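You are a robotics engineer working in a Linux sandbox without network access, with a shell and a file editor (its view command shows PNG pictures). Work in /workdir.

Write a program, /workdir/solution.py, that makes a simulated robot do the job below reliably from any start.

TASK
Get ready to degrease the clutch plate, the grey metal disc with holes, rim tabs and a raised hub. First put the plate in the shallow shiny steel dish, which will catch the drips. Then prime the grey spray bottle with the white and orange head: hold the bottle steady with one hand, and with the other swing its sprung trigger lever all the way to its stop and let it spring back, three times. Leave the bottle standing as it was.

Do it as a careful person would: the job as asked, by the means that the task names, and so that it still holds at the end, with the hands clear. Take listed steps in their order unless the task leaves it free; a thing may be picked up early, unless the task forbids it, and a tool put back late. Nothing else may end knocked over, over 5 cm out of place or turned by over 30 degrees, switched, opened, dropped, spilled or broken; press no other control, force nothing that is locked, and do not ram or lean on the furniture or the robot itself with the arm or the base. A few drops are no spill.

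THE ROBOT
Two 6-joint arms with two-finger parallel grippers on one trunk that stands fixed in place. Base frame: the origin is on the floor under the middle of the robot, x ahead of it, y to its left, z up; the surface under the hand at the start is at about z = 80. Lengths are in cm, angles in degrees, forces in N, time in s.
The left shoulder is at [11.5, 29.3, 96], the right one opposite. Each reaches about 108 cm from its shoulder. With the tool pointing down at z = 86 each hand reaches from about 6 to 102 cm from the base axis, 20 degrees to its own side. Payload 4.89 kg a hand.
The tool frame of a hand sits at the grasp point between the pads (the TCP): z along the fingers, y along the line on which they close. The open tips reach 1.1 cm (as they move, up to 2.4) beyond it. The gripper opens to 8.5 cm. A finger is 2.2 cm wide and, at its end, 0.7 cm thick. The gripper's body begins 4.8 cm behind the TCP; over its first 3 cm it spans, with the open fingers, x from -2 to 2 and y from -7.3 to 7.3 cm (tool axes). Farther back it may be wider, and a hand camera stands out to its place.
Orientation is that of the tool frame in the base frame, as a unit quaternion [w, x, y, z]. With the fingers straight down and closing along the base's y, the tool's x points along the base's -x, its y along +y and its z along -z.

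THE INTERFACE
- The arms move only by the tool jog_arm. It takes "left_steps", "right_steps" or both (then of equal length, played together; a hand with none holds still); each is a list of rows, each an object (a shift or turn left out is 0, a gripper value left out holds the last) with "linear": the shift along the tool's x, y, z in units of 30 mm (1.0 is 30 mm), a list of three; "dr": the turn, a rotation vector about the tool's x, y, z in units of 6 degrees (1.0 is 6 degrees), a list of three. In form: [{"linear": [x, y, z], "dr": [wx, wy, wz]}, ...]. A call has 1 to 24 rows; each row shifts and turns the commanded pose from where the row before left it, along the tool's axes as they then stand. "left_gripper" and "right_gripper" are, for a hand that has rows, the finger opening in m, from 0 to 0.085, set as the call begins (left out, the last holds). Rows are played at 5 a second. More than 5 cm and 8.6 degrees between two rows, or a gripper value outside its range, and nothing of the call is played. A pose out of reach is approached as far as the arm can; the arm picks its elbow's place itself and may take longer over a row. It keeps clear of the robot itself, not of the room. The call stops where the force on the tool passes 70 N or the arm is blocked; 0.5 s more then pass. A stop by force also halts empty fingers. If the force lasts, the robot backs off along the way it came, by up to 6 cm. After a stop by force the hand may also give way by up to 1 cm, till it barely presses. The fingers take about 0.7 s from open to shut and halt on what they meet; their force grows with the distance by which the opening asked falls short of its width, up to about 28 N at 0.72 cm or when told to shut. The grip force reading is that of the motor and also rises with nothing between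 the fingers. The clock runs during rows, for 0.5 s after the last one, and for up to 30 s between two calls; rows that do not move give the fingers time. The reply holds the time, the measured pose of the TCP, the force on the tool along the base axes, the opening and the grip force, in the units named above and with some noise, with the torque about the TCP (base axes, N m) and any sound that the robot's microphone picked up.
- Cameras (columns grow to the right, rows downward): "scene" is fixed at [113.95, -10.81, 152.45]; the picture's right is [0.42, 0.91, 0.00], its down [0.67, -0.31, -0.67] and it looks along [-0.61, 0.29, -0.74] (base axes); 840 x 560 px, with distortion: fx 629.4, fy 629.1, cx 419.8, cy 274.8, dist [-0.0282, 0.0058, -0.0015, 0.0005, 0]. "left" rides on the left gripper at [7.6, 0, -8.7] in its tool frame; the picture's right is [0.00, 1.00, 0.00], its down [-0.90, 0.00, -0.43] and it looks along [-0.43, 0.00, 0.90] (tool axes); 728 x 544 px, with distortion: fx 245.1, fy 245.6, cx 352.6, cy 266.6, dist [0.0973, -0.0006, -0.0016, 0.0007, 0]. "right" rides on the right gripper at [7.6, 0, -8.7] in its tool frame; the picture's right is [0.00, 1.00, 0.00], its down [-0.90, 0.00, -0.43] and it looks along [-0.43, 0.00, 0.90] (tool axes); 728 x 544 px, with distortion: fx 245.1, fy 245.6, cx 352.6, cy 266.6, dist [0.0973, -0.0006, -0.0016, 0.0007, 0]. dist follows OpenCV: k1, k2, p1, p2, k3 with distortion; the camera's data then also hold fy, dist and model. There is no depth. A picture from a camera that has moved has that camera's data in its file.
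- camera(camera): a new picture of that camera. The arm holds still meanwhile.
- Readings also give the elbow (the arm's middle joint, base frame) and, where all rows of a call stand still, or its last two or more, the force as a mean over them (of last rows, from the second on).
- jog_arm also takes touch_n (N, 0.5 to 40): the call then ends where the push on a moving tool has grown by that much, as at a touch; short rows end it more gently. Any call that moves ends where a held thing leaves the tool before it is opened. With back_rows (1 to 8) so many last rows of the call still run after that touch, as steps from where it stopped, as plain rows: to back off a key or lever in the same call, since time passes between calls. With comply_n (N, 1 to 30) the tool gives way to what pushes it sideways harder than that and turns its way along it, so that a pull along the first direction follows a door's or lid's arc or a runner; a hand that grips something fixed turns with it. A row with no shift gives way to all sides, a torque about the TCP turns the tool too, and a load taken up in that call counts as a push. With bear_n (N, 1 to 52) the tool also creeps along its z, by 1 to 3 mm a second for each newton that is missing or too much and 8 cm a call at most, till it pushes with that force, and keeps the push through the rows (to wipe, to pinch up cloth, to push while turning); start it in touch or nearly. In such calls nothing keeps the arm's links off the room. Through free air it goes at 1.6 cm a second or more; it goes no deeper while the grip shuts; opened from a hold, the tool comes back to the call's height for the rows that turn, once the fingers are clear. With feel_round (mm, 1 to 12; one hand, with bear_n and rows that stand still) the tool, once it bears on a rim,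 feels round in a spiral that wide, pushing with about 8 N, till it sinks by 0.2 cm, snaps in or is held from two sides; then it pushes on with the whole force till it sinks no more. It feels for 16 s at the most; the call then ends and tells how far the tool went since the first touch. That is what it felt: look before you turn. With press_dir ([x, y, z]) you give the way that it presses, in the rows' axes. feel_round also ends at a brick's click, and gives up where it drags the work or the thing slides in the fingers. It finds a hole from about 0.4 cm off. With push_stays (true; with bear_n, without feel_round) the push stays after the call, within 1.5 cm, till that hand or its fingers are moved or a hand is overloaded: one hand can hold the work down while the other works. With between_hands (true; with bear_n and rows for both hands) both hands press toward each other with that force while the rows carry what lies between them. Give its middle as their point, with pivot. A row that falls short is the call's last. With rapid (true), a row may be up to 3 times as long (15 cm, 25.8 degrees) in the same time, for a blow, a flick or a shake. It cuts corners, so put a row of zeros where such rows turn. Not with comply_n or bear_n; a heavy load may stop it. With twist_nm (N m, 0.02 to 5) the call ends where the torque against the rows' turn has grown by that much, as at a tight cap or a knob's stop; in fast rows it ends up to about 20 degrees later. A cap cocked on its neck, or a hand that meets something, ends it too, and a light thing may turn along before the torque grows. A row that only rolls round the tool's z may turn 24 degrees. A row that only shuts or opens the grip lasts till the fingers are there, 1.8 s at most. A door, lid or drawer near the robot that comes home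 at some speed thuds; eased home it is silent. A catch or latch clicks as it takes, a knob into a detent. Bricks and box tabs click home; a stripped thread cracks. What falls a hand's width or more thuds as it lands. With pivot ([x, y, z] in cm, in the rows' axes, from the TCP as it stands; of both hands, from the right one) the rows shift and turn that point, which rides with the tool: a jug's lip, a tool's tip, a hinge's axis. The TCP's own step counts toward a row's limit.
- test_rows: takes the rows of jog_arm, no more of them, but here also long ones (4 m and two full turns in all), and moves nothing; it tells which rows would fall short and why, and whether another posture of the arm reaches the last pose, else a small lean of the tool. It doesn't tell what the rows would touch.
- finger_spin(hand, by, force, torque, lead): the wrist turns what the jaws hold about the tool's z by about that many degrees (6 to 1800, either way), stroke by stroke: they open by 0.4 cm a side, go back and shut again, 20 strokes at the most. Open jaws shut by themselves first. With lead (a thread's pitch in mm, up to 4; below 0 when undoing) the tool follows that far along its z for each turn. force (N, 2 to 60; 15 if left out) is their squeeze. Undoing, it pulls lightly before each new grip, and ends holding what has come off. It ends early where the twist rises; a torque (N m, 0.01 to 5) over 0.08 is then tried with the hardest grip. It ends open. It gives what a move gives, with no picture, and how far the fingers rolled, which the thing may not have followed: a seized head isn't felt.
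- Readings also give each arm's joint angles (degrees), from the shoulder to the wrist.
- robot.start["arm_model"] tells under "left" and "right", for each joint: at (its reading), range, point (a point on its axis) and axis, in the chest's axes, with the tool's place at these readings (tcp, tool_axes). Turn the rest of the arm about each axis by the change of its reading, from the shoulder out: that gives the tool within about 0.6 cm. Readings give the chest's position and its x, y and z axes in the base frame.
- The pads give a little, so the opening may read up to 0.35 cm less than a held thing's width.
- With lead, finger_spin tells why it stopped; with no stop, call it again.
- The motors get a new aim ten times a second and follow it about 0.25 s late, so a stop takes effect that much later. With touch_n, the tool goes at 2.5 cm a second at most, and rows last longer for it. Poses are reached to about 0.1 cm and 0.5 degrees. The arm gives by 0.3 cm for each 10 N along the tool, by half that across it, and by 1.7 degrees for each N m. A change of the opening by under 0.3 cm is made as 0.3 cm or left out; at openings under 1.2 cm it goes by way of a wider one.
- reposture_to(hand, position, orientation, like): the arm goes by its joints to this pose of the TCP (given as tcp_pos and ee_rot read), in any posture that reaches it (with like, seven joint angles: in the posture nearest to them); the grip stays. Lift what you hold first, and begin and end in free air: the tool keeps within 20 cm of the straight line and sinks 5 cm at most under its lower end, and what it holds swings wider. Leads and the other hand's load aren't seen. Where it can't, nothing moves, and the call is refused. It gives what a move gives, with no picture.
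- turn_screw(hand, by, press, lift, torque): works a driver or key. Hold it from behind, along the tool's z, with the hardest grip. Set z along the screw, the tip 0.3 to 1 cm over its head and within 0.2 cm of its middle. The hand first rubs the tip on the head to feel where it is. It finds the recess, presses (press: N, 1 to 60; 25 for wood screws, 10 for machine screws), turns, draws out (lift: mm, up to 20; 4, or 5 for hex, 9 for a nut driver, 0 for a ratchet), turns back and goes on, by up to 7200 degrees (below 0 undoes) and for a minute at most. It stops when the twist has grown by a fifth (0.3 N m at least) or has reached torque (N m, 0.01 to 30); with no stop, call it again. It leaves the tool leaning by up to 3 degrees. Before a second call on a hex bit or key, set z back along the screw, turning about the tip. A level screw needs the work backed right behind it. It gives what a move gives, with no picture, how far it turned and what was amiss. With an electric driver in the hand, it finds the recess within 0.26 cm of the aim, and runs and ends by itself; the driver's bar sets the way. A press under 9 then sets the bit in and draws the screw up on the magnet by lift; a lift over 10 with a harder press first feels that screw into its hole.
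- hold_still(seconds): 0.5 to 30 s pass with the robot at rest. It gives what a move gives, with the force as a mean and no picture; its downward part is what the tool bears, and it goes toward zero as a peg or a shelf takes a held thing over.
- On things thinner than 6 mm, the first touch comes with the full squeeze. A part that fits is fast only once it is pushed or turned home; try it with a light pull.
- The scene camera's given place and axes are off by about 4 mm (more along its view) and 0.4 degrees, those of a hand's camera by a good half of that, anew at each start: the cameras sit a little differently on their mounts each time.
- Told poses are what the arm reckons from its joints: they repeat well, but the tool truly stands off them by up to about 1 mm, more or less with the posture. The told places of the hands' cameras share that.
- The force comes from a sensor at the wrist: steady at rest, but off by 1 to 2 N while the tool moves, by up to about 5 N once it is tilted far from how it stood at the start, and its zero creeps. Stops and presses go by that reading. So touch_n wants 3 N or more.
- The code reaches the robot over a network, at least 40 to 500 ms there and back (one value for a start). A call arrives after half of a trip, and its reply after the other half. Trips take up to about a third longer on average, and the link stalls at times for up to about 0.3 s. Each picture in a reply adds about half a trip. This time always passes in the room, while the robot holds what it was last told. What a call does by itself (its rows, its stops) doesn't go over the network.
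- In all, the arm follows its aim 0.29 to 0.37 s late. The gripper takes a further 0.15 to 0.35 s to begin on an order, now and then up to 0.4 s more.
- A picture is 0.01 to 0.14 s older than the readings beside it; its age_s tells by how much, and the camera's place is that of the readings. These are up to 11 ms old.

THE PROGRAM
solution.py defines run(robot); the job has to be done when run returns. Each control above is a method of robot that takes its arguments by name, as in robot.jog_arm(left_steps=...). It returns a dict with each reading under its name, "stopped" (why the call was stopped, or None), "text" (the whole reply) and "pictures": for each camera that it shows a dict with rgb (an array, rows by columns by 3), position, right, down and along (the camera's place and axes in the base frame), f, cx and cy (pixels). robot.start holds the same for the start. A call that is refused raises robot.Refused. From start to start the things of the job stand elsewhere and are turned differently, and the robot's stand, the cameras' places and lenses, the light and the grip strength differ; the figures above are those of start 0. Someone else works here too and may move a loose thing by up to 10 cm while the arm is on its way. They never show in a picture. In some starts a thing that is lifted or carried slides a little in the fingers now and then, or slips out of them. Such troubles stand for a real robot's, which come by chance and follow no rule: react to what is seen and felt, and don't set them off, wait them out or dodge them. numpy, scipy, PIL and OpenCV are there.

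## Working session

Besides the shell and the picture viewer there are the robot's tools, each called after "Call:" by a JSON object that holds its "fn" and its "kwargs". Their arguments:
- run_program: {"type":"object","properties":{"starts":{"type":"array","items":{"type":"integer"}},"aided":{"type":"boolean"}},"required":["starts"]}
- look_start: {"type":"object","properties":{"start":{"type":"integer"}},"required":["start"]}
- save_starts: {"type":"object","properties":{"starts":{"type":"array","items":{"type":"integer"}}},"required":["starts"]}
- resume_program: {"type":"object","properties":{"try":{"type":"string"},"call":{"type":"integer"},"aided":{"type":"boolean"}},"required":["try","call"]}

Start 0 reads:
time_s: 0.0
left_tcp_pos: [55.31, 48.68, 109.03]
left_ee_rot: [0.0, 0.0, 1.0, 0.0]
left_ft_force: [0.0, 0.0, 0.0]
left_ft_torque: [0.0, 0.0, 0.0]
left_gripper_width: 8.53
left_grasp_force: 0.0
left_joint angles: [-23.4, -1.2, 0.0, 98.9, 97.7, 90.0, -23.4]
left_elbow: [5.4, 41.0, 138.5]
right_tcp_pos: [47.13, -5.52, 112.57]
right_ee_rot: [0.0, 0.001, 1.0, 0.0]
right_ft_force: [0.0, 0.0, 0.0]
right_ft_torque: [0.0, 0.0, 0.0]
right_gripper_width: 8.53
right_grasp_force: 0.1
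right_joint angles: [27.5, 5.6, 0.0, 86.7, 92.3, 90.0, 27.5]
right_elbow: [9.29, -39.51, 138.31]
chest position: [0.0, 0.03, 95.99]
chest axes: [[1.0, 0.0, 0.0], [0.0, 1.0, 0.0], [0.0, 0.0, 1.0]]
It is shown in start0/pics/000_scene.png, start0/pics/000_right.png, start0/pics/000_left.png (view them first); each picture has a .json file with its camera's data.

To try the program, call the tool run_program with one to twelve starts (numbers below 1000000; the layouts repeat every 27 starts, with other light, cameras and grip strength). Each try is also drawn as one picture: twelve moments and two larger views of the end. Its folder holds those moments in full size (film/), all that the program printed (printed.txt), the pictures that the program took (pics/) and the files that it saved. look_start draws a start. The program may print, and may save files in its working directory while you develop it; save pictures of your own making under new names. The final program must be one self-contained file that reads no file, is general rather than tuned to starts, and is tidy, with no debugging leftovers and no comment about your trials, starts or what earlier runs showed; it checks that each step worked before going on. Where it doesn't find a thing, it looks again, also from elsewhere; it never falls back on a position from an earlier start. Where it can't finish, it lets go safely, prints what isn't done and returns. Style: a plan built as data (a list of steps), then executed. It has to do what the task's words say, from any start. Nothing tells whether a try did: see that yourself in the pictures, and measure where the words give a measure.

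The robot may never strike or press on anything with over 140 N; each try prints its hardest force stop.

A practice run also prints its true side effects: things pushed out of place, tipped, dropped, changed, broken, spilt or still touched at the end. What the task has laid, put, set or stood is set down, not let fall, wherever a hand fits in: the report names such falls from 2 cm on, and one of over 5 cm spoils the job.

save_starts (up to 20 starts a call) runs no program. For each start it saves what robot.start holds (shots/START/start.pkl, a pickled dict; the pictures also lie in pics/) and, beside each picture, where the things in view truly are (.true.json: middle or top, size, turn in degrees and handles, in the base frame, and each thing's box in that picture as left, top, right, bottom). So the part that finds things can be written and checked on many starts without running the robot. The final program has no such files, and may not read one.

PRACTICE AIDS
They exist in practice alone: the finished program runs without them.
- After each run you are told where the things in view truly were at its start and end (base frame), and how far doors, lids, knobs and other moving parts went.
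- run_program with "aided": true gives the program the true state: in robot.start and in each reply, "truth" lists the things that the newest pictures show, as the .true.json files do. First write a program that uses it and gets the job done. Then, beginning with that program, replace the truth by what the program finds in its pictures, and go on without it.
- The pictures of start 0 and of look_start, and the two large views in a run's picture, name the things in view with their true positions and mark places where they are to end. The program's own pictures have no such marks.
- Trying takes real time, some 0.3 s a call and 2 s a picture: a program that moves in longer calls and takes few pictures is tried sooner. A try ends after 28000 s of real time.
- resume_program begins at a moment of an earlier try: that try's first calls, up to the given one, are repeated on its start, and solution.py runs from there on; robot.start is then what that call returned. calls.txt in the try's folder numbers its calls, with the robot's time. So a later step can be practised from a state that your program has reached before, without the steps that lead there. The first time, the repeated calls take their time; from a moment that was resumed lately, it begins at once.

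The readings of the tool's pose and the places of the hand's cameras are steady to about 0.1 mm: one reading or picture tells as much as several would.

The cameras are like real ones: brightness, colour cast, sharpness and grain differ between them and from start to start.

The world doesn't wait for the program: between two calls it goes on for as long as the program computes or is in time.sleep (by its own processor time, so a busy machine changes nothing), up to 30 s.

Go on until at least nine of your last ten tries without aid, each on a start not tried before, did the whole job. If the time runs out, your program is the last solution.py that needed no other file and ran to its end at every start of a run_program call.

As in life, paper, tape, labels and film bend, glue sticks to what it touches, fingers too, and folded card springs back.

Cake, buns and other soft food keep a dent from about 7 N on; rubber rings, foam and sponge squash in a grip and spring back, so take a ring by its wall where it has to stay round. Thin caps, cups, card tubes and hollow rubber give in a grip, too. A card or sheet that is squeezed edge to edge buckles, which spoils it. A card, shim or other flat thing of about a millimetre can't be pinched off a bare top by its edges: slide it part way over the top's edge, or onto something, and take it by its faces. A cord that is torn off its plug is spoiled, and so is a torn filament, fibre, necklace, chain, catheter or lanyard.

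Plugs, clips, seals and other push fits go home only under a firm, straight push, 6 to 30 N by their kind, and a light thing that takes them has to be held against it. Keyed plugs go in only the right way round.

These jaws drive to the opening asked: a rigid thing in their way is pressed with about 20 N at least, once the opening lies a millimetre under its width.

```bash
cd /workdir; ls -laR . | head -50; cat start0/pics/*.json; nproc; python3 -c "import numpy, scipy, cv2, PIL; print(numpy.__version__, scipy.__version__, cv2.__version__, PIL.__version__)"; python3 --version
```

```text
.:
total 16
drwxr-xr-x  4 agent agent 4096 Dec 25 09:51 .
drwxr-xr-x 22 root  root  4096 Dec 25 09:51 ..
drwxr-xr-x  2 agent agent 4096 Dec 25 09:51 pics
drwxr-xr-x  3 agent agent 4096 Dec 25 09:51 start0

./pics:
total 8
drwxr-xr-x 2 agent agent 4096 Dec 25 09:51 .
drwxr-xr-x 4 agent agent 4096 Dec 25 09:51 ..

./start0:
total 12
drwxr-xr-x 3 agent agent 4096 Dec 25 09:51 .
drwxr-xr-x 4 agent agent 4096 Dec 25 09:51 ..
drwxr-xr-x 2 agent agent 4096 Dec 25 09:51 pics

./start0/pics:
total 1412
drwxr-xr-x 2 agent agent   4096 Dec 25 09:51 .
drwxr-xr-x 3 agent agent   4096 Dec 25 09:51 ..
-rw-r--r-- 1 agent agent    271 Jan  1  1970 000_left.json
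-rw-r--r-- 1 agent agent 445418 Jan  1  1970 000_left.png
-rw-r--r-- 1 agent agent    274 Jan  1  1970 000_right.json
-rw-r--r-- 1 agent agent 428065 Jan  1  1970 000_right.png
-rw-r--r-- 1 agent agent    275 Jan  1  1970 000_scene.json
-rw-r--r-- 1 agent agent 547453 Jan  1  1970 000_scene.png
{"position": [47.61, 48.71, 117.74], "right": [0.0004, 1.0, -0.0008], "down": [0.9026, -0.0, 0.4303], "along": [0.4303, -0.0009, -0.9026], "f": 245.1, "cx": 352.6, "cy": 266.6, "fy": 245.6, "dist": [0.0973, -0.0006, -0.0016, 0.0007, 0], "model": "radial", "age_s": 0.132}{"position": [39.55, -5.56, 121.14], "right": [0.0012, 1.0, -0.0004], "down": [0.9021, -0.0009, 0.4314], "along": [0.4314, -0.0009, -0.9021], "f": 245.1, "cx": 352.6, "cy": 266.6, "fy": 245.6, "dist": [0.0973, -0.0006, -0.0016, 0.0007, 0], "model": "radial", "age_s": 0.126}{"position": [113.95, -10.81, 152.45], "right": [0.4247, 0.9053, 0.0], "down": [0.6681, -0.3135, -0.6748], "along": [-0.6109, 0.2866, -0.738], "f": 629.4, "cx": 419.8, "cy": 274.8, "fy": 629.1, "dist": [-0.0282, 0.0058, -0.0015, 0.0005, 0], "model": "radial", "age_s": 0.114}2
2.3.5 1.16.1 4.12.0 12.3.0
Python 3.13.15
```

View /workdir/start0/pics/000_scene.png

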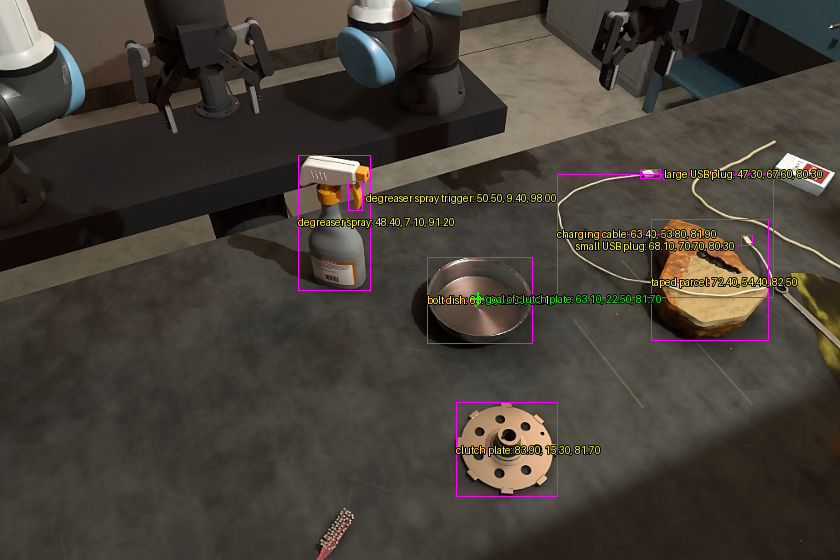

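View /workdir/start0/pics/000_right.png

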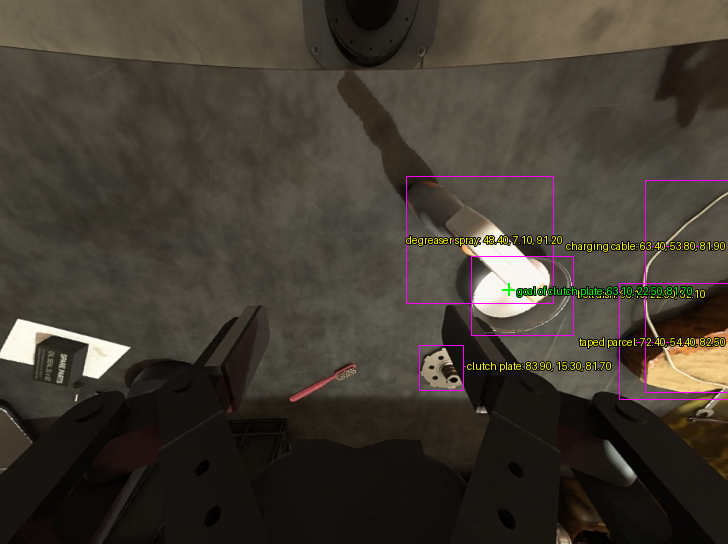

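View /workdir/start0/pics/000_left.png

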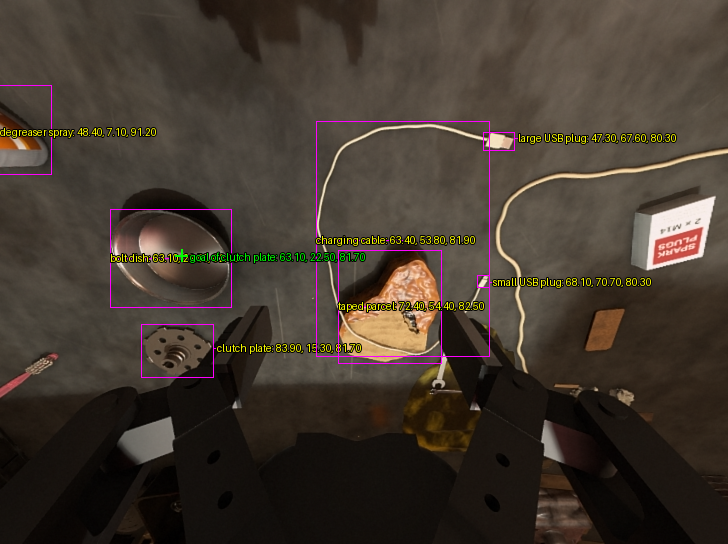

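Call:
{"fn": "save_starts", "kwargs": {"starts": [0,1,2,3,4,5,6,7,8,9,10,11,12,13,14,15,16,17,18,19]}}

```text
shots/0: start.pkl, pics/000_scene.true.json, pics/000_right.true.json, pics/000_left.true.json
shots/1: start.pkl, pics/000_scene.true.json, pics/000_right.true.json, pics/000_left.true.json
shots/2: start.pkl, pics/000_scene.true.json, pics/000_right.true.json, pics/000_left.true.json
shots/3: start.pkl, pics/000_scene.true.json, pics/000_right.true.json, pics/000_left.true.json
shots/4: start.pkl, pics/000_scene.true.json, pics/000_right.true.json, pics/000_left.true.json
shots/5: start.pkl, pics/000_scene.true.json, pics/000_right.true.json, pics/000_left.true.json
shots/6: start.pkl, pics/000_scene.true.json, pics/000_right.true.json, pics/000_left.true.json
shots/7: start.pkl, pics/000_scene.true.json, pics/000_right.true.json, pics/000_left.true.json
shots/8: start.pkl, pics/000_scene.true.json, pics/000_right.true.json, pics/000_left.true.json
shots/9: start.pkl, pics/000_scene.true.json, pics/000_right.true.json, pics/000_left.true.json
shots/10: start.pkl, pics/000_scene.true.json, pics/000_right.true.json, pics/000_left.true.json
shots/11: start.pkl, pics/000_scene.true.json, pics/000_right.true.json, pics/000_left.true.json
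shots/12: start.pkl, pics/000_scene.true.json, pics/000_right.true.json, pics/000_left.true.json
shots/13: start.pkl, pics/000_scene.true.json, pics/000_right.true.json, pics/000_left.true.json
shots/14: start.pkl, pics/000_scene.true.json, pics/000_right.true.json, pics/000_left.true.json
shots/15: start.pkl, pics/000_scene.true.json, pics/000_right.true.json, pics/000_left.true.json
shots/16: start.pkl, pics/000_scene.true.json, pics/000_right.true.json, pics/000_left.true.json
shots/17: start.pkl, pics/000_scene.true.json, pics/000_right.true.json, pics/000_left.true.json
shots/18: start.pkl, pics/000_scene.true.json, pics/000_right.true.json, pics/000_left.true.json
shots/19: start.pkl, pics/000_scene.true.json, pics/000_right.true.json, pics/000_left.true.json
```

```bash
cd /workdir; ls -R shots/0; cat shots/0/pics/000_scene.true.json; python3 - <<'E'
import pickle
d=pickle.load(open('shots/0/start.pkl','rb'))
for k,v in d.items():
    if k=='pictures':
        for c,p in v.items():
            print(c,{kk:(vv if kk!='rgb' else vv.shape) for kk,vv in p.items()})
    else: print(k,v)
E
```

```text
shots/0:
pics
start.pkl

shots/0/pics:
000_left.json
000_left.png
000_left.true.json
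000_right.json
000_right.png
000_right.true.json
000_scene.json
000_scene.png
000_scene.true.json
{"time_s": 0.0, "things": [{"name": "clutch plate", "centre": [83.9, 15.3, 81.7], "size": [12.3, 12.3, 3.4], "yaw": -91.0, "tilt": 0, "foot_top_z": [80.0, 83.4], "box": [456, 402, 557, 496]}, {"name": "bolt dish", "centre": [63.1, 22.5, 82.1], "size": [15.0, 14.6, 4.2], "yaw": 91.0, "tilt": 0, "foot_top_z": [80.0, 84.2], "box": [427, 257, 532, 343]}, {"name": "degreaser spray", "centre": [48.4, 7.1, 91.2], "size": [9.9, 5.2, 22.5], "yaw": -133.0, "tilt": 0, "foot_top_z": [80.0, 102.5], "box": [298, 155, 370, 290]}, {"name": "degreaser spray trigger", "centre": [50.5, 9.4, 98.0], "handles": [[50.9, 9.9, 97.5]], "moves": "turns", "axis": [-0.74, 0.68, 0.0], "pivot": [50.2, 9.1, 100.3], "now": -0.0, "shut_open": [0.0, 20.0], "box": [348, 181, 362, 210]}, {"name": "charging cable", "centre": [63.4, 53.8, 81.9], "corners": [[76.4, 49.8, 85.2], [74.4, 68.3, 81.2], [47.0, 66.0, 80.3], [48.3, 46.5, 80.2]], "top_z": 85.3, "box": [557, 174, 773, 297]}, {"name": "taped parcel", "centre": [72.4, 54.4, 82.5], "size": [16.8, 20.6, 5.0], "yaw": -90.0, "tilt": 0, "foot_top_z": [80.0, 85.0], "box": [651, 219, 768, 340]}, {"name": "large USB plug", "centre": [47.3, 67.6, 80.3], "size": [3.2, 1.5, 0.7], "yaw": 79.0, "tilt": 0, "foot_top_z": [80.0, 80.7], "box": [640, 169, 660, 178]}, {"name": "small USB plug", "centre": [68.1, 70.7, 80.3], "size": [2.2, 1.0, 0.6], "yaw": 163.0, "tilt": 1, "foot_top_z": [80.0, 80.6], "box": [741, 235, 752, 245]}]}stopped None
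text time_s: 0.0
left_tcp_pos: [55.31, 48.68, 109.03]
left_ee_rot: [0.0, 0.0, 1.0, 0.0]
left_ft_force: [0.0, 0.0, 0.0]
left_ft_torque: [0.0, 0.0, 0.0]
left_gripper_width: 8.53
left_grasp_force: 0.0
left_joint angles: [-23.4, -1.2, 0.0, 98.9, 97.7, 90.0, -23.4]
left_elbow: [5.4, 41.0, 138.5]
right_tcp_pos: [47.13, -5.52, 112.57]
right_ee_rot: [0.0, 0.001, 1.0, 0.0]
right_ft_force: [0.0, 0.0, 0.0]
right_ft_torque: [0.0, 0.0, 0.0]
right_gripper_width: 8.53
right_grasp_force: 0.1
right_joint angles: [27.5, 5.6, 0.0, 86.7, 92.3, 90.0, 27.5]
right_elbow: [9.29, -39.51, 138.31]
chest position: [0.0, 0.03, 95.99]
chest axes: [[1.0, 0.0, 0.0], [0.0, 1.0, 0.0], [0.0, 0.0, 1.0]]
time_s 0.0
left_tcp_pos [55.31, 48.68, 109.03]
left_ee_rot [0.0, 0.0, 1.0, 0.0]
left_ft_force [0.0, 0.0, 0.0]
left_ft_torque [0.0, 0.0, 0.0]
left_gripper_width 8.53
left_grasp_force 0.0
left_joint angles [-23.4, -1.2, 0.0, 98.9, 97.7, 90.0, -23.4]
left_elbow [5.4, 41.0, 138.5]
right_tcp_pos [47.13, -5.52, 112.57]
right_ee_rot [0.0, 0.001, 1.0, 0.0]
right_ft_force [0.0, 0.0, 0.0]
right_ft_torque [0.0, 0.0, 0.0]
right_gripper_width 8.53
right_grasp_force 0.1
right_joint angles [27.5, 5.6, 0.0, 86.7, 92.3, 90.0, 27.5]
right_elbow [9.29, -39.51, 138.31]
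chest position [0.0, 0.03, 95.99]
chest axes [[1.0, 0.0, 0.0], [0.0, 1.0, 0.0], [0.0, 0.0, 1.0]]
scene {'position': array([113.95, -10.81, 152.45]), 'right': array([0.4247, 0.9053, 0.    ]), 'down': array([ 0.6681, -0.3135, -0.6748]), 'along': array([-0.6109,  0.2866, -0.738 ]), 'f': 629.4, 'cx': 419.8, 'cy': 274.8, 'fy': 629.1, 'dist': array([-0.0282,  0.0058, -0.0015,  0.0005,  0.    ]), 'model': 'radial', 'age_s': 0.114, 'rgb': (560, 840, 3)}
right {'position': array([ 39.55,  -5.56, 121.14]), 'right': array([ 1.2e-03,  1.0e+00, -4.0e-04]), 'down': array([ 9.021e-01, -9.000e-04,  4.314e-01]), 'along': array([ 4.314e-01, -9.000e-04, -9.021e-01]), 'f': 245.1, 'cx': 352.6, 'cy': 266.6, 'fy': 245.6, 'dist': array([ 0.0973, -0.0006, -0.0016,  0.0007,  0.    ]), 'model': 'radial', 'age_s': 0.126, 'rgb': (544, 728, 3)}
left {'position': array([ 47.61,  48.71, 117.74]), 'right': array([ 4.e-04,  1.e+00, -8.e-04]), 'down': array([ 0.9026, -0.    ,  0.4303]), 'along': array([ 4.303e-01, -9.000e-04, -9.026e-01]), 'f': 245.1, 'cx': 352.6, 'cy': 266.6, 'fy': 245.6, 'dist': array([ 0.0973, -0.0006, -0.0016,  0.0007,  0.    ]), 'model': 'radial', 'age_s': 0.132, 'rgb': (544, 728, 3)}
arm_model {'left': {'at': [-23.37, -1.24, 0.0, 98.93, 97.66, 89.99, -23.37], 'range': [[-170.0, 170.0], [-95.0, 112.0], [0.0, 0.0], [2.0, 164.0], [-66.0, 273.0], [-170.0, 170.0], [-175.0, 175.0]], 'point': [[6.0, 42.0, 0.0], [11.47, 29.33, 0.0], [11.47, 29.33, 0.0], [5.43, 40.99, 42.49], [41.09, 56.4, 37.24], [46.13, 44.74, 37.24], [55.31, 48.71, 27.24]], 'axis': [[0.0, 0.0, -1.0], [-0.3967, 0.918, 0.0], [0.0, 0.0, 0.0], [-0.3967, 0.918, 0.0], [0.3967, -0.918, 0.0], [0.918, 0.3967, -0.0005], [0.0004, 0.0004, 1.0]], 'slides': [False, False, False, False, False, False, False], 'tcp': [55.3, 48.7, 13.03],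 'tool_axes': [[-1.0, 0.0001, 0.0004], [0.0001, 1.0, -0.0004], [-0.0004, -0.0004, -1.0]]}, 'right': {'at': [27.46, 5.58, 0.0, 86.68, 92.29, 90.02, 27.52], 'range': [[-170.0, 170.0], [-95.0, 112.0], [0.0, 0.0], [2.0, 164.0], [-66.0, 273.0], [-170.0, 170.0], [-175.0, 175.0]], 'point': [[6.0, -42.0, 0.0], [-0.36, -29.75, 0.0], [-0.36, -29.75, 0.0], [9.35, -39.47, 42.3], [44.1, -21.41, 40.75], [38.25, -10.14, 40.75], [47.13, -5.53, 30.75]], 'axis': [[0.0, 0.0, 1.0], [-0.4611, 0.8873, 0.0], [0.0, 0.0, 0.0], [-0.4611, 0.8873, 0.0], [0.4611, -0.8873, 0.0], [-0.8873, -0.4611, -0.0004], [0.0006, -0.0002, -1.0]], 'slides': [False, False, False, False, False, False, False], 'tcp': [47.13, -5.53, 16.55], 'tool_axes': [[-1.0, 0.001, -0.0006], [0.001, 1.0, -0.0002], [0.0006, -0.0002, -1.0]]}}
```

Call:
{"fn": "save_starts", "kwargs": {"starts": [20,21,22,23,24,25,26]}}

```text
shots/20: start.pkl, pics/000_scene.true.json, pics/000_right.true.json, pics/000_left.true.json
shots/21: start.pkl, pics/000_scene.true.json, pics/000_right.true.json, pics/000_left.true.json
shots/22: start.pkl, pics/000_scene.true.json, pics/000_right.true.json, pics/000_left.true.json
shots/23: start.pkl, pics/000_scene.true.json, pics/000_right.true.json, pics/000_left.true.json
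shots/24: start.pkl, pics/000_scene.true.json, pics/000_right.true.json, pics/000_left.true.json
shots/25: start.pkl, pics/000_scene.true.json, pics/000_right.true.json, pics/000_left.true.json
shots/26: start.pkl, pics/000_scene.true.json, pics/000_right.true.json, pics/000_left.true.json
```

```bash
cd /workdir; cat > tab.py <<'E'
import pickle, json, sys, os, numpy as np
for s in sorted(map(int,os.listdir('shots'))):
    d=pickle.load(open(f'shots/{s}/start.pkl','rb'))
    T={}
    for c in ['scene','left','right']:
        for t in json.load(open(f'shots/{s}/pics/000_{c}.true.json'))['things']:
            T.setdefault(t['name'],t)
    print(s,'L',d['left_tcp_pos'],'R',d['right_tcp_pos'],'cam',d['pictures']['scene']['position'],d['pictures']['scene']['f'], d['chest position'])
    for n in ['clutch plate','bolt dish','degreaser spray','degreaser spray trigger']:
        t=T.get(n)
        print('    ',n,{k:v for k,v in t.items() if k not in('name','box','tilt','moves','now')} if t else None)
    print('    ',[n for n in T if n not in ['clutch plate','bolt dish','degreaser spray','degreaser spray trigger']])
E
python3 tab.py
```

```text
0 L [55.31, 48.68, 109.03] R [47.13, -5.52, 112.57] cam [113.95 -10.81 152.45] 629.4 [0.0, 0.03, 95.99]
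     clutch plate {'centre': [83.9, 15.3, 81.7], 'size': [12.3, 12.3, 3.4], 'yaw': -91.0, 'foot_top_z': [80.0, 83.4]}
     bolt dish {'centre': [63.1, 22.5, 82.1], 'size': [15.0, 14.6, 4.2], 'yaw': 91.0, 'foot_top_z': [80.0, 84.2]}
     degreaser spray {'centre': [48.4, 7.1, 91.2], 'size': [9.9, 5.2, 22.5], 'yaw': -133.0, 'foot_top_z': [80.0, 102.5]}
     degreaser spray trigger {'centre': [50.5, 9.4, 98.0], 'handles': [[50.9, 9.9, 97.5]], 'axis': [-0.74, 0.68, 0.0], 'pivot': [50.2, 9.1, 100.3], 'shut_open': [0.0, 20.0]}
     ['charging cable', 'taped parcel', 'large USB plug', 'small USB plug']
1 L [55.84, 25.9, 104.18] R [50.66, -23.99, 108.61] cam [128.55  48.43 143.84] 597.8 [0.01, 0.01, 96.01]
     clutch plate {'centre': [97.1, 16.7, 81.7], 'size': [12.3, 12.3, 3.4], 'yaw': 48.0, 'foot_top_z': [80.0, 83.4]}
     bolt dish {'centre': [69.7, 3.5, 82.1], 'size': [15.0, 14.6, 4.2], 'yaw': -17.0, 'foot_top_z': [80.0, 84.2]}
     degreaser spray {'centre': [46.7, -19.7, 91.2], 'size': [9.9, 5.2, 22.5], 'yaw': -89.0, 'foot_top_z': [80.0, 102.5]}
     degreaser spray trigger {'centre': [46.6, -16.6, 98.0], 'handles': [[46.6, -15.9, 97.5]], 'axis': [-1.0, -0.02, 0.0], 'pivot': [46.6, -17.0, 100.3], 'shut_open': [0.0, 20.0]}
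     ['charging cable', 'taped parcel', 'large USB plug']
2 L [57.51, 37.6, 101.74] R [54.14, -14.47, 108.55] cam [101.72  92.7  196.49] 733.9 [0.01, 0.0, 96.01]
     clutch plate {'centre': [98.6, 10.8, 81.7], 'size': [12.3, 12.3, 3.4], 'yaw': -75.0, 'foot_top_z': [80.0, 83.4]}
     bolt dish {'centre': [73.4, 34.9, 82.1], 'size': [15.0, 14.6, 4.2], 'yaw': 179.0, 'foot_top_z': [80.0, 84.2]}
     degreaser spray {'centre': [43.1, -9.4, 91.2], 'size': [9.9, 5.2, 22.5], 'yaw': -52.0, 'foot_top_z': [80.0, 102.5]}
     degreaser spray trigger {'centre': [41.2, -7.0, 98.0], 'handles': [[40.7, -6.5, 97.5]], 'axis': [-0.78, -0.62, 0.0], 'pivot': [41.4, -7.4, 100.3], 'shut_open': [0.0, 20.0]}
     ['charging cable', 'taped parcel', 'large USB plug']
3 L [59.19, 41.07, 109.22] R [54.8, -11.51, 109.5] cam [125.15  11.92 141.42] 579.4 [-0.01, -0.0, 95.99]
     clutch plate {'centre': [78.5, 2.8, 81.7], 'size': [12.3, 12.3, 3.4], 'yaw': 91.0, 'foot_top_z': [80.0, 83.4]}
     bolt dish {'centre': [82.4, 24.0, 82.1], 'size': [15.0, 14.6, 4.2], 'yaw': 84.0, 'foot_top_z': [80.0, 84.2]}
     degreaser spray {'centre': [46.7, 13.8, 91.2], 'size': [9.9, 5.2, 22.5], 'yaw': -31.0, 'foot_top_z': [80.0, 102.5]}
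     degreaser spray trigger {'centre': [44.0, 15.4, 98.0], 'handles': [[43.4, 15.7, 97.5]], 'axis': [-0.51, -0.86, 0.0], 'pivot': [44.4, 15.2, 100.3], 'shut_open': [0.0, 20.0]}
     ['charging cable', 'taped parcel', 'large USB plug', 'small USB plug', 'toothbrush']
4 L [67.04, 43.51, 109.01] R [56.91, -20.9, 104.21] cam [ 92.82  62.56 148.89] 674.6 [-0.02, -0.0, 95.99]
     clutch plate {'centre': [74.6, -2.0, 81.7], 'size': [12.3, 12.3, 3.4], 'yaw': 94.0, 'foot_top_z': [80.0, 83.4]}
     bolt dish {'centre': [65.8, 28.7, 82.1], 'size': [15.0, 14.6, 4.2], 'yaw': 29.0, 'foot_top_z': [80.0, 84.2]}
     degreaser spray {'centre': [47.2, -2.8, 91.2], 'size': [9.9, 5.2, 22.5], 'yaw': 132.0, 'foot_top_z': [80.0, 102.5]}
     degreaser spray trigger {'centre': [49.2, -5.1, 98.0], 'handles': [[49.7, -5.6, 97.5]], 'axis': [0.74, 0.67, 0.0], 'pivot': [48.9, -4.8, 100.3], 'shut_open': [0.0, 20.0]}
     ['charging cable', 'taped parcel', 'toothbrush', 'fan cowl', 'small USB plug', 'long spanner']
5 L [53.61, 28.67, 101.74] R [52.43, -19.86, 104.39] cam [107.18  31.62 164.99] 535.5 [0.0, 0.01, 95.98]
     clutch plate {'centre': [83.6, 23.6, 81.7], 'size': [12.3, 12.3, 3.4], 'yaw': 47.0, 'foot_top_z': [80.0, 83.4]}
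     bolt dish {'centre': [63.3, 9.8, 82.1], 'size': [15.0, 14.6, 4.2], 'yaw': 106.0, 'foot_top_z': [80.0, 84.2]}
     degreaser spray {'centre': [57.1, -20.9, 91.2], 'size': [9.9, 5.2, 22.5], 'yaw': 169.0, 'foot_top_z': [80.0, 102.5]}
     degreaser spray trigger {'centre': [60.1, -21.4, 98.0], 'handles': [[60.8, -21.6, 97.5]], 'axis': [0.19, 0.98, 0.0], 'pivot': [59.7, -21.4, 100.3], 'shut_open': [0.0, 20.0]}
     ['charging cable', 'taped parcel', 'toothbrush', 'large USB plug']
6 L [61.4, 20.71, 108.87] R [56.8, -34.47, 105.82] cam [100.03 -42.81 145.39] 638.5 [0.01, 0.0, 96.0]
     clutch plate {'centre': [67.5, -8.3, 81.7], 'size': [12.3, 12.3, 3.4], 'yaw': -145.0, 'foot_top_z': [80.0, 83.4]}
     bolt dish {'centre': [61.2, 20.6, 82.1], 'size': [15.0, 14.6, 4.2], 'yaw': -59.0, 'foot_top_z': [80.0, 84.2]}
     degreaser spray {'centre': [46.3, -27.2, 91.2], 'size': [9.9, 5.2, 22.5], 'yaw': 37.0, 'foot_top_z': [80.0, 102.5]}
     degreaser spray trigger {'centre': [43.9, -29.1, 98.0], 'handles': [[43.3, -29.5, 97.5]], 'axis': [0.61, -0.79, 0.0], 'pivot': [44.2, -28.8, 100.3], 'shut_open': [0.0, 20.0]}
     ['fan cowl', 'charging cable', 'taped parcel', 'toothbrush', 'oil seal box', 'paper sheet']
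7 L [63.43, 32.15, 107.02] R [70.56, -38.0, 102.04] cam [104.41  54.82 144.22] 631.4 [-0.0, -0.0, 95.99]
     clutch plate {'centre': [88.0, 14.0, 81.7], 'size': [12.3, 12.3, 3.4], 'yaw': -133.0, 'foot_top_z': [80.0, 83.4]}
     bolt dish {'centre': [64.2, -3.8, 82.1], 'size': [15.0, 14.6, 4.2], 'yaw': -65.0, 'foot_top_z': [80.0, 84.2]}
     degreaser spray {'centre': [40.8, -12.5, 91.2], 'size': [9.9, 5.2, 22.5], 'yaw': -30.0, 'foot_top_z': [80.0, 102.5]}
     degreaser spray trigger {'centre': [38.1, -10.9, 98.0], 'handles': [[37.5, -10.6, 97.5]], 'axis': [-0.51, -0.86, 0.0], 'pivot': [38.5, -11.1, 100.3], 'shut_open': [0.0, 20.0]}
     ['fan cowl', 'oil seal box', 'charging cable', 'paper sheet', 'taped parcel', '35 mm case bolt', '40 mm case bolt', '45 mm case bolt', 'toothbrush', '30 mm case bolt']
8 L [65.78, 25.0, 108.06] R [51.27, -22.66, 107.74] cam [111.11  10.16 159.75] 557.4 [-0.0, -0.0, 96.0]
     clutch plate {'centre': [65.3, 1.3, 81.7], 'size': [12.3, 12.3, 3.4], 'yaw': -25.0, 'foot_top_z': [80.0, 83.4]}
     bolt dish {'centre': [72.0, 26.6, 82.1], 'size': [15.0, 14.6, 4.2], 'yaw': 53.0, 'foot_top_z': [80.0, 84.2]}
     degreaser spray {'centre': [38.1, -16.1, 91.2], 'size': [9.9, 5.2, 22.5], 'yaw': -65.0, 'foot_top_z': [80.0, 102.5]}
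     degreaser spray trigger {'centre': [36.9, -13.3, 98.0], 'handles': [[36.6, -12.7, 97.5]], 'axis': [-0.91, -0.42, 0.0], 'pivot': [37.0, -13.7, 100.3], 'shut_open': [0.0, 20.0]}
     ['charging cable', 'taped parcel', 'toothbrush']
9 L [54.78, 27.03, 108.72] R [54.66, -25.0, 111.7] cam [101.69  27.62 166.07] 499.4 [-0.02, -0.01, 96.0]
     clutch plate {'centre': [80.3, 18.7, 81.7], 'size': [12.3, 12.3, 3.4], 'yaw': -33.0, 'foot_top_z': [80.0, 83.4]}
     bolt dish {'centre': [58.7, 2.8, 82.1], 'size': [15.0, 14.6, 4.2], 'yaw': -15.0, 'foot_top_z': [80.0, 84.2]}
     degreaser spray {'centre': [37.8, -23.0, 91.2], 'size': [9.9, 5.2, 22.5], 'yaw': -53.0, 'foot_top_z': [80.0, 102.5]}
     degreaser spray trigger {'centre': [35.9, -20.6, 98.0], 'handles': [[35.5, -20.1, 97.5]], 'axis': [-0.79, -0.61, 0.0], 'pivot': [36.2, -20.9, 100.3], 'shut_open': [0.0, 20.0]}
     ['charging cable', 'taped parcel', 'toothbrush']
10 L [55.57, 36.03, 110.39] R [58.21, -13.66, 102.06] cam [115.32  57.75 136.19] 674.7 [0.01, -0.03, 95.99]
     clutch plate {'centre': [82.1, 9.7, 81.7], 'size': [12.3, 12.3, 3.4], 'yaw': -110.0, 'foot_top_z': [80.0, 83.4]}
     bolt dish {'centre': [82.3, 30.5, 82.1], 'size': [15.0, 14.6, 4.2], 'yaw': 34.0, 'foot_top_z': [80.0, 84.2]}
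     degreaser spray {'centre': [53.8, 15.0, 91.2], 'size': [9.9, 5.2, 22.5], 'yaw': 146.0, 'foot_top_z': [80.0, 102.5]}
     degreaser spray trigger {'centre': [56.4, 13.3, 98.0], 'handles': [[56.9, 12.9, 97.5]], 'axis': [0.56, 0.83, 0.0], 'pivot': [56.0, 13.5, 100.3], 'shut_open': [0.0, 20.0]}
     ['charging cable', 'toothbrush', 'taped parcel', 'fan cowl']
11 L [51.95, 20.97, 111.03] R [61.04, -16.97, 102.7] cam [125.29 -12.12 141.08] 636.5 [-0.01, 0.01, 96.0]
     clutch plate {'centre': [80.9, 25.7, 81.7], 'size': [12.3, 12.3, 3.4], 'yaw': 138.0, 'foot_top_z': [80.0, 83.4]}
     bolt dish {'centre': [61.1, -6.6, 82.1], 'size': [15.0, 14.6, 4.2], 'yaw': -83.0, 'foot_top_z': [80.0, 84.2]}
     degreaser spray {'centre': [29.7, -5.9, 91.2], 'size': [9.9, 5.2, 22.5], 'yaw': -49.0, 'foot_top_z': [80.0, 102.5]}
     degreaser spray trigger {'centre': [27.7, -3.5, 98.0], 'handles': [[27.3, -3.0, 97.5]], 'axis': [-0.76, -0.65, 0.0], 'pivot': [28.0, -3.9, 100.3], 'shut_open': [0.0, 20.0]}
     ['toothbrush', 'fan cowl', 'charging cable']
12 L [53.04, 37.33, 109.18] R [54.79, -11.73, 110.18] cam [ 94.97 -26.62 167.38] 715.9 [0.0, -0.0, 96.0]
     clutch plate {'centre': [93.4, 22.3, 81.7], 'size': [12.3, 12.3, 3.4], 'yaw': -144.0, 'foot_top_z': [80.0, 83.4]}
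     bolt dish {'centre': [68.6, 12.3, 82.1], 'size': [15.0, 14.6, 4.2], 'yaw': 29.0, 'foot_top_z': [80.0, 84.2]}
     degreaser spray {'centre': [49.0, 11.7, 91.2], 'size': [9.9, 5.2, 22.5], 'yaw': -112.0, 'foot_top_z': [80.0, 102.5]}
     degreaser spray trigger {'centre': [50.2, 14.5, 98.0], 'handles': [[50.4, 15.1, 97.5]], 'axis': [-0.93, 0.38, 0.0], 'pivot': [50.0, 14.1, 100.3], 'shut_open': [0.0, 20.0]}
     ['charging cable', 'taped parcel', 'large USB plug', 'toothbrush']
13 L [60.43, 31.42, 107.42] R [68.68, -26.42, 102.85] cam [106.3   71.11 196.09] 729.7 [0.01, -0.01, 96.0]
     clutch plate {'centre': [92.9, 22.7, 81.7], 'size': [12.3, 12.3, 3.4], 'yaw': -164.0, 'foot_top_z': [80.0, 83.4]}
     bolt dish {'centre': [74.0, 24.3, 82.1], 'size': [15.0, 14.6, 4.2], 'yaw': -100.0, 'foot_top_z': [80.0, 84.2]}
     degreaser spray {'centre': [49.9, -23.9, 91.2], 'size': [9.9, 5.2, 22.5], 'yaw': -31.0, 'foot_top_z': [80.0, 102.5]}
     degreaser spray trigger {'centre': [47.2, -22.3, 98.0], 'handles': [[46.7, -21.9, 97.5]], 'axis': [-0.52, -0.86, 0.0], 'pivot': [47.6, -22.5, 100.3], 'shut_open': [0.0, 20.0]}
     ['charging cable', 'toothbrush', 'taped parcel', 'fan cowl', 'large USB plug', 'small USB plug']
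14 L [56.69, 31.24, 103.01] R [64.12, -24.61, 109.87] cam [123.13  49.83 143.26] 668.8 [-0.01, 0.0, 96.02]
     clutch plate {'centre': [94.1, 9.0, 81.7], 'size': [12.3, 12.3, 3.4], 'yaw': -33.0, 'foot_top_z': [80.0, 83.4]}
     bolt dish {'centre': [61.7, 18.3, 82.1], 'size': [15.0, 14.6, 4.2], 'yaw': 163.0, 'foot_top_z': [80.0, 84.2]}
     degreaser spray {'centre': [44.1, -8.6, 91.2], 'size': [9.9, 5.2, 22.5], 'yaw': 163.0, 'foot_top_z': [80.0, 102.5]}
     degreaser spray trigger {'centre': [47.0, -9.5, 98.0], 'handles': [[47.7, -9.7, 97.5]], 'axis': [0.3, 0.96, 0.0], 'pivot': [46.6, -9.3, 100.3], 'shut_open': [0.0, 20.0]}
     ['charging cable', 'taped parcel', 'toothbrush', 'fan cowl', 'large USB plug']
15 L [65.41, 31.05, 107.09] R [54.77, -11.82, 108.32] cam [123.41   3.73 168.04] 569.3 [0.01, 0.01, 96.0]
     clutch plate {'centre': [88.8, 19.3, 81.7], 'size': [12.3, 12.3, 3.4], 'yaw': 59.0, 'foot_top_z': [80.0, 83.4]}
     bolt dish {'centre': [70.0, 30.3, 82.1], 'size': [15.0, 14.6, 4.2], 'yaw': -79.0, 'foot_top_z': [80.0, 84.2]}
     degreaser spray {'centre': [50.9, -25.5, 91.2], 'size': [9.9, 5.2, 22.5], 'yaw': -40.0, 'foot_top_z': [80.0, 102.5]}
     degreaser spray trigger {'centre': [48.6, -23.5, 98.0], 'handles': [[48.1, -23.0, 97.5]], 'axis': [-0.65, -0.76, 0.0], 'pivot': [48.9, -23.7, 100.3], 'shut_open': [0.0, 20.0]}
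     ['charging cable', 'taped parcel']
16 L [54.99, 32.67, 102.21] R [54.76, -12.0, 103.37] cam [ 90.05  78.81 191.54] 733.9 [-0.01, -0.01, 96.01]
     clutch plate {'centre': [68.8, 8.5, 81.7], 'size': [12.3, 12.3, 3.4], 'yaw': -172.0, 'foot_top_z': [80.0, 83.4]}
     bolt dish {'centre': [70.9, 33.8, 82.1], 'size': [15.0, 14.6, 4.2], 'yaw': -78.0, 'foot_top_z': [80.0, 84.2]}
     degreaser spray {'centre': [47.3, -14.9, 91.2], 'size': [9.9, 5.2, 22.5], 'yaw': -42.0, 'foot_top_z': [80.0, 102.5]}
     degreaser spray trigger {'centre': [45.0, -12.9, 98.0], 'handles': [[44.5, -12.4, 97.5]], 'axis': [-0.67, -0.74, 0.0], 'pivot': [45.3, -13.2, 100.3], 'shut_open': [0.0, 20.0]}
     ['charging cable', 'taped parcel', 'toothbrush', 'large USB plug']
17 L [62.04, 32.59, 103.7] R [54.19, -14.3, 103.06] cam [108.19  51.34 153.01] 608.1 [-0.01, 0.0, 95.99]
     clutch plate {'centre': [74.3, -3.8, 81.7], 'size': [12.3, 12.3, 3.4], 'yaw': -11.0, 'foot_top_z': [80.0, 83.4]}
     bolt dish {'centre': [82.3, 27.8, 82.1], 'size': [15.0, 14.6, 4.2], 'yaw': -147.0, 'foot_top_z': [80.0, 84.2]}
     degreaser spray {'centre': [49.1, -2.6, 91.2], 'size': [9.9, 5.2, 22.5], 'yaw': 139.0, 'foot_top_z': [80.0, 102.5]}
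     degreaser spray trigger {'centre': [51.4, -4.6, 98.0], 'handles': [[52.0, -5.0, 97.5]], 'axis': [0.66, 0.75, 0.0], 'pivot': [51.1, -4.3, 100.3], 'shut_open': [0.0, 20.0]}
     ['charging cable', 'taped parcel', 'toothbrush', 'large USB plug']
18 L [60.43, 30.46, 103.94] R [57.7, -21.99, 109.02] cam [124.1   22.44 162.4 ] 510.5 [0.01, 0.01, 96.0]
     clutch plate {'centre': [94.1, 12.5, 81.7], 'size': [12.3, 12.3, 3.4], 'yaw': -118.0, 'foot_top_z': [80.0, 83.4]}
     bolt dish {'centre': [68.8, 2.1, 82.1], 'size': [15.0, 14.6, 4.2], 'yaw': 71.0, 'foot_top_z': [80.0, 84.2]}
     degreaser spray {'centre': [44.7, -17.0, 91.2], 'size': [9.9, 5.2, 22.5], 'yaw': 167.0, 'foot_top_z': [80.0, 102.5]}
     degreaser spray trigger {'centre': [47.7, -17.7, 98.0], 'handles': [[48.4, -17.8, 97.5]], 'axis': [0.22, 0.98, 0.0], 'pivot': [47.3, -17.6, 100.3], 'shut_open': [0.0, 20.0]}
     ['charging cable', 'taped parcel', 'large USB plug', 'toothbrush', 'small USB plug']
19 L [64.61, 28.81, 103.5] R [51.51, -22.07, 111.29] cam [108.69 -13.45 157.43] 725.9 [-0.02, -0.0, 96.0]
     clutch plate {'centre': [68.0, -0.6, 81.7], 'size': [12.3, 12.3, 3.4], 'yaw': 115.0, 'foot_top_z': [80.0, 83.4]}
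     bolt dish {'centre': [63.7, 24.8, 82.1], 'size': [15.0, 14.6, 4.2], 'yaw': 42.0, 'foot_top_z': [80.0, 84.2]}
     degreaser spray {'centre': [40.5, -5.9, 82.3], 'size': [9.9, 5.2, 22.5], 'yaw': -25.0, 'foot_top_z': [78.6, 85.9]}
     degreaser spray trigger {'centre': [40.6, 1.5, 81.7], 'handles': [[39.8, 1.3, 81.8]], 'axis': [0.06, 0.07, 1.0], 'pivot': [42.0, 3.4, 81.5], 'shut_open': [0.0, 20.0]}
     ['charging cable', 'taped parcel']
20 L [54.15, 14.6, 106.12] R [65.48, -41.92, 109.67] cam [114.51  22.67 155.65] 528.5 [-0.0, -0.02, 96.0]
     clutch plate {'centre': [87.7, 10.5, 81.7], 'size': [12.3, 12.3, 3.4], 'yaw': 149.0, 'foot_top_z': [80.0, 83.4]}
     bolt dish {'centre': [61.2, 3.4, 82.1], 'size': [15.0, 14.6, 4.2], 'yaw': -158.0, 'foot_top_z': [80.0, 84.2]}
     degreaser spray {'centre': [56.9, -35.5, 91.2], 'size': [9.9, 5.2, 22.5], 'yaw': 161.0, 'foot_top_z': [80.0, 102.5]}
     degreaser spray trigger {'centre': [59.8, -36.5, 98.0], 'handles': [[60.5, -36.7, 97.5]], 'axis': [0.32, 0.95, 0.0], 'pivot': [59.4, -36.3, 100.3], 'shut_open': [0.0, 20.0]}
     ['fan cowl', 'oil seal box', 'paper sheet', 'charging cable', '35 mm case bolt', 'toothbrush', '40 mm case bolt']
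21 L [58.63, 48.49, 110.11] R [54.92, -11.31, 107.63] cam [129.07  37.82 144.58] 662.1 [-0.01, 0.0, 96.0]
     clutch plate {'centre': [79.1, 28.4, 81.7], 'size': [12.3, 12.3, 3.4], 'yaw': 77.0, 'foot_top_z': [80.0, 83.4]}
     bolt dish {'centre': [59.3, 31.8, 82.1], 'size': [15.0, 14.6, 4.2], 'yaw': -107.0, 'foot_top_z': [80.0, 84.2]}
     degreaser spray {'centre': [46.4, -5.0, 91.2], 'size': [9.9, 5.2, 22.5], 'yaw': -57.0, 'foot_top_z': [80.0, 102.5]}
     degreaser spray trigger {'centre': [44.8, -2.4, 98.0], 'handles': [[44.4, -1.8, 97.5]], 'axis': [-0.84, -0.54, 0.0], 'pivot': [45.0, -2.8, 100.3], 'shut_open': [0.0, 20.0]}
     ['charging cable', 'taped parcel', 'toothbrush', 'small USB plug', 'large USB plug', 'long spanner']
22 L [67.48, 39.95, 107.89] R [53.37, -17.19, 103.0] cam [101.8   70.65 158.65] 644.1 [0.01, -0.01, 95.99]
     clutch plate {'centre': [94.8, 9.5, 81.7], 'size': [12.3, 12.3, 3.4], 'yaw': -2.0, 'foot_top_z': [80.0, 83.4]}
     bolt dish {'centre': [71.5, 32.1, 82.1], 'size': [15.0, 14.6, 4.2], 'yaw': 157.0, 'foot_top_z': [80.0, 84.2]}
     degreaser spray {'centre': [44.5, -20.3, 91.2], 'size': [9.9, 5.2, 22.5], 'yaw': -44.0, 'foot_top_z': [80.0, 102.5]}
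     degreaser spray trigger {'centre': [42.3, -18.2, 98.0], 'handles': [[41.8, -17.7, 97.5]], 'axis': [-0.69, -0.72, 0.0], 'pivot': [42.6, -18.5, 100.3], 'shut_open': [0.0, 20.0]}
     ['charging cable', 'taped parcel', 'small USB plug', 'toothbrush', 'long spanner', 'large USB plug']
23 L [69.16, 31.95, 104.02] R [56.46, -26.82, 112.4] cam [112.14  20.66 153.61] 562.2 [-0.01, 0.02, 96.0]
     clutch plate {'centre': [73.1, -5.6, 81.7], 'size': [12.3, 12.3, 3.4], 'yaw': 94.0, 'foot_top_z': [80.0, 83.4]}
     bolt dish {'centre': [82.4, 11.0, 82.1], 'size': [15.0, 14.6, 4.2], 'yaw': -173.0, 'foot_top_z': [80.0, 84.2]}
     degreaser spray {'centre': [52.6, 3.6, 91.2], 'size': [9.9, 5.2, 22.5], 'yaw': -58.0, 'foot_top_z': [80.0, 102.5]}
     degreaser spray trigger {'centre': [50.9, 6.2, 98.0], 'handles': [[50.6, 6.8, 97.5]], 'axis': [-0.85, -0.53, 0.0], 'pivot': [51.1, 5.9, 100.3], 'shut_open': [0.0, 20.0]}
     ['charging cable', 'taped parcel']
24 L [60.73, 35.75, 106.42] R [55.02, -10.51, 110.8] cam [109.59  -2.11 170.37] 592.9 [0.01, -0.01, 95.99]
     clutch plate {'centre': [82.2, 20.6, 81.7], 'size': [12.3, 12.3, 3.4], 'yaw': -173.0, 'foot_top_z': [80.0, 83.4]}
     bolt dish {'centre': [62.6, 26.2, 82.1], 'size': [15.0, 14.6, 4.2], 'yaw': -146.0, 'foot_top_z': [80.0, 84.2]}
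     degreaser spray {'centre': [44.2, -22.9, 91.2], 'size': [9.9, 5.2, 22.5], 'yaw': -51.0, 'foot_top_z': [80.0, 102.5]}
     degreaser spray trigger {'centre': [42.2, -20.6, 98.0], 'handles': [[41.8, -20.0, 97.5]], 'axis': [-0.77, -0.63, 0.0], 'pivot': [42.5, -20.9, 100.3], 'shut_open': [0.0, 20.0]}
     ['charging cable', 'taped parcel', 'toothbrush']
25 L [48.66, 35.09, 112.59] R [45.26, -14.26, 111.1] cam [111.75  12.71 174.43] 616.9 [-0.01, 0.0, 96.0]
     clutch plate {'centre': [86.6, 26.0, 81.7], 'size': [12.3, 12.3, 3.4], 'yaw': -142.0, 'foot_top_z': [80.0, 83.4]}
     bolt dish {'centre': [60.0, 24.7, 82.1], 'size': [15.0, 14.6, 4.2], 'yaw': 24.0, 'foot_top_z': [80.0, 84.2]}
     degreaser spray {'centre': [36.5, -21.7, 91.2], 'size': [9.9, 5.2, 22.5], 'yaw': -72.0, 'foot_top_z': [80.0, 102.5]}
     degreaser spray trigger {'centre': [35.6, -18.8, 98.0], 'handles': [[35.4, -18.1, 97.5]], 'axis': [-0.95, -0.31, 0.0], 'pivot': [35.7, -19.2, 100.3], 'shut_open': [0.0, 20.0]}
     ['charging cable', 'taped parcel']
26 L [60.32, 40.54, 109.02] R [60.38, -13.27, 109.25] cam [115.57  55.76 144.93] 612.8 [0.01, 0.01, 95.99]
     clutch plate {'centre': [84.0, 24.2, 81.7], 'size': [12.3, 12.3, 3.4], 'yaw': -132.0, 'foot_top_z': [80.0, 83.4]}
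     bolt dish {'centre': [62.0, 7.9, 82.1], 'size': [15.0, 14.6, 4.2], 'yaw': -16.0, 'foot_top_z': [80.0, 84.2]}
     degreaser spray {'centre': [36.9, 3.6, 91.2], 'size': [9.9, 5.2, 22.5], 'yaw': -122.0, 'foot_top_z': [80.0, 102.5]}
     degreaser spray trigger {'centre': [38.5, 6.2, 98.0], 'handles': [[38.9, 6.8, 97.5]], 'axis': [-0.85, 0.53, 0.0], 'pivot': [38.3, 5.9, 100.3], 'shut_open': [0.0, 20.0]}
     ['charging cable', 'taped parcel', 'toothbrush', 'small USB plug', 'large USB plug', 'long spanner']
```

```bash
cd /workdir; cat shots/19/pics/000_scene.true.json; python3 - <<'E'
from PIL import Image
for k in range(3):
    W=Image.new('RGB',(840*3*2//3,560*3*2//3))
    for i in range(9):
        s=k*9+i
        im=Image.open(f'shots/{s}/pics/000_scene.png').resize((560,373))
        W.paste(im,((i%3)*560,(i//3)*373))
    W.save(f'pics/m{k}.png')
E
```

```text
{"time_s": 0.0, "things": [{"name": "clutch plate", "centre": [68.0, -0.6, 81.7], "size": [12.3, 12.3, 3.4], "yaw": 115.0, "tilt": 0, "foot_top_z": [80.0, 83.4], "box": [370, 368, 474, 462]}, {"name": "bolt dish", "centre": [63.7, 24.8, 82.1], "size": [15.0, 14.6, 4.2], "yaw": 42.0, "tilt": 0, "foot_top_z": [80.0, 84.2], "box": [545, 271, 665, 373]}, {"name": "degreaser spray", "centre": [40.5, -5.9, 82.3], "size": [9.9, 5.2, 22.5], "yaw": -25.0, "tilt": 95, "foot_top_z": [78.6, 85.9], "box": [240, 214, 412, 289]}, {"name": "degreaser spray trigger", "centre": [40.6, 1.5, 81.7], "handles": [[39.8, 1.3, 81.8]], "moves": "turns", "axis": [0.06, 0.07, 1.0], "pivot": [42.0, 3.4, 81.5], "now": -0.0, "shut_open": [0.0, 20.0], "box": [362, 233, 394, 248]}, {"name": "charging cable", "centre": [58.4, 58.8, 81.9], "corners": [[71.4, 54.7, 85.2], [69.4, 73.3, 81.2], [42.0, 71.0, 80.3], [43.3, 51.5, 80.2]], "top_z":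 85.3, "box": [695, 159, 849, 305]}, {"name": "taped parcel", "centre": [67.4, 59.4, 82.5], "size": [16.8, 20.6, 5.0], "yaw": -90.0, "tilt": 0, "foot_top_z": [80.0, 85.0], "box": [796, 215, 850, 354]}]}
```

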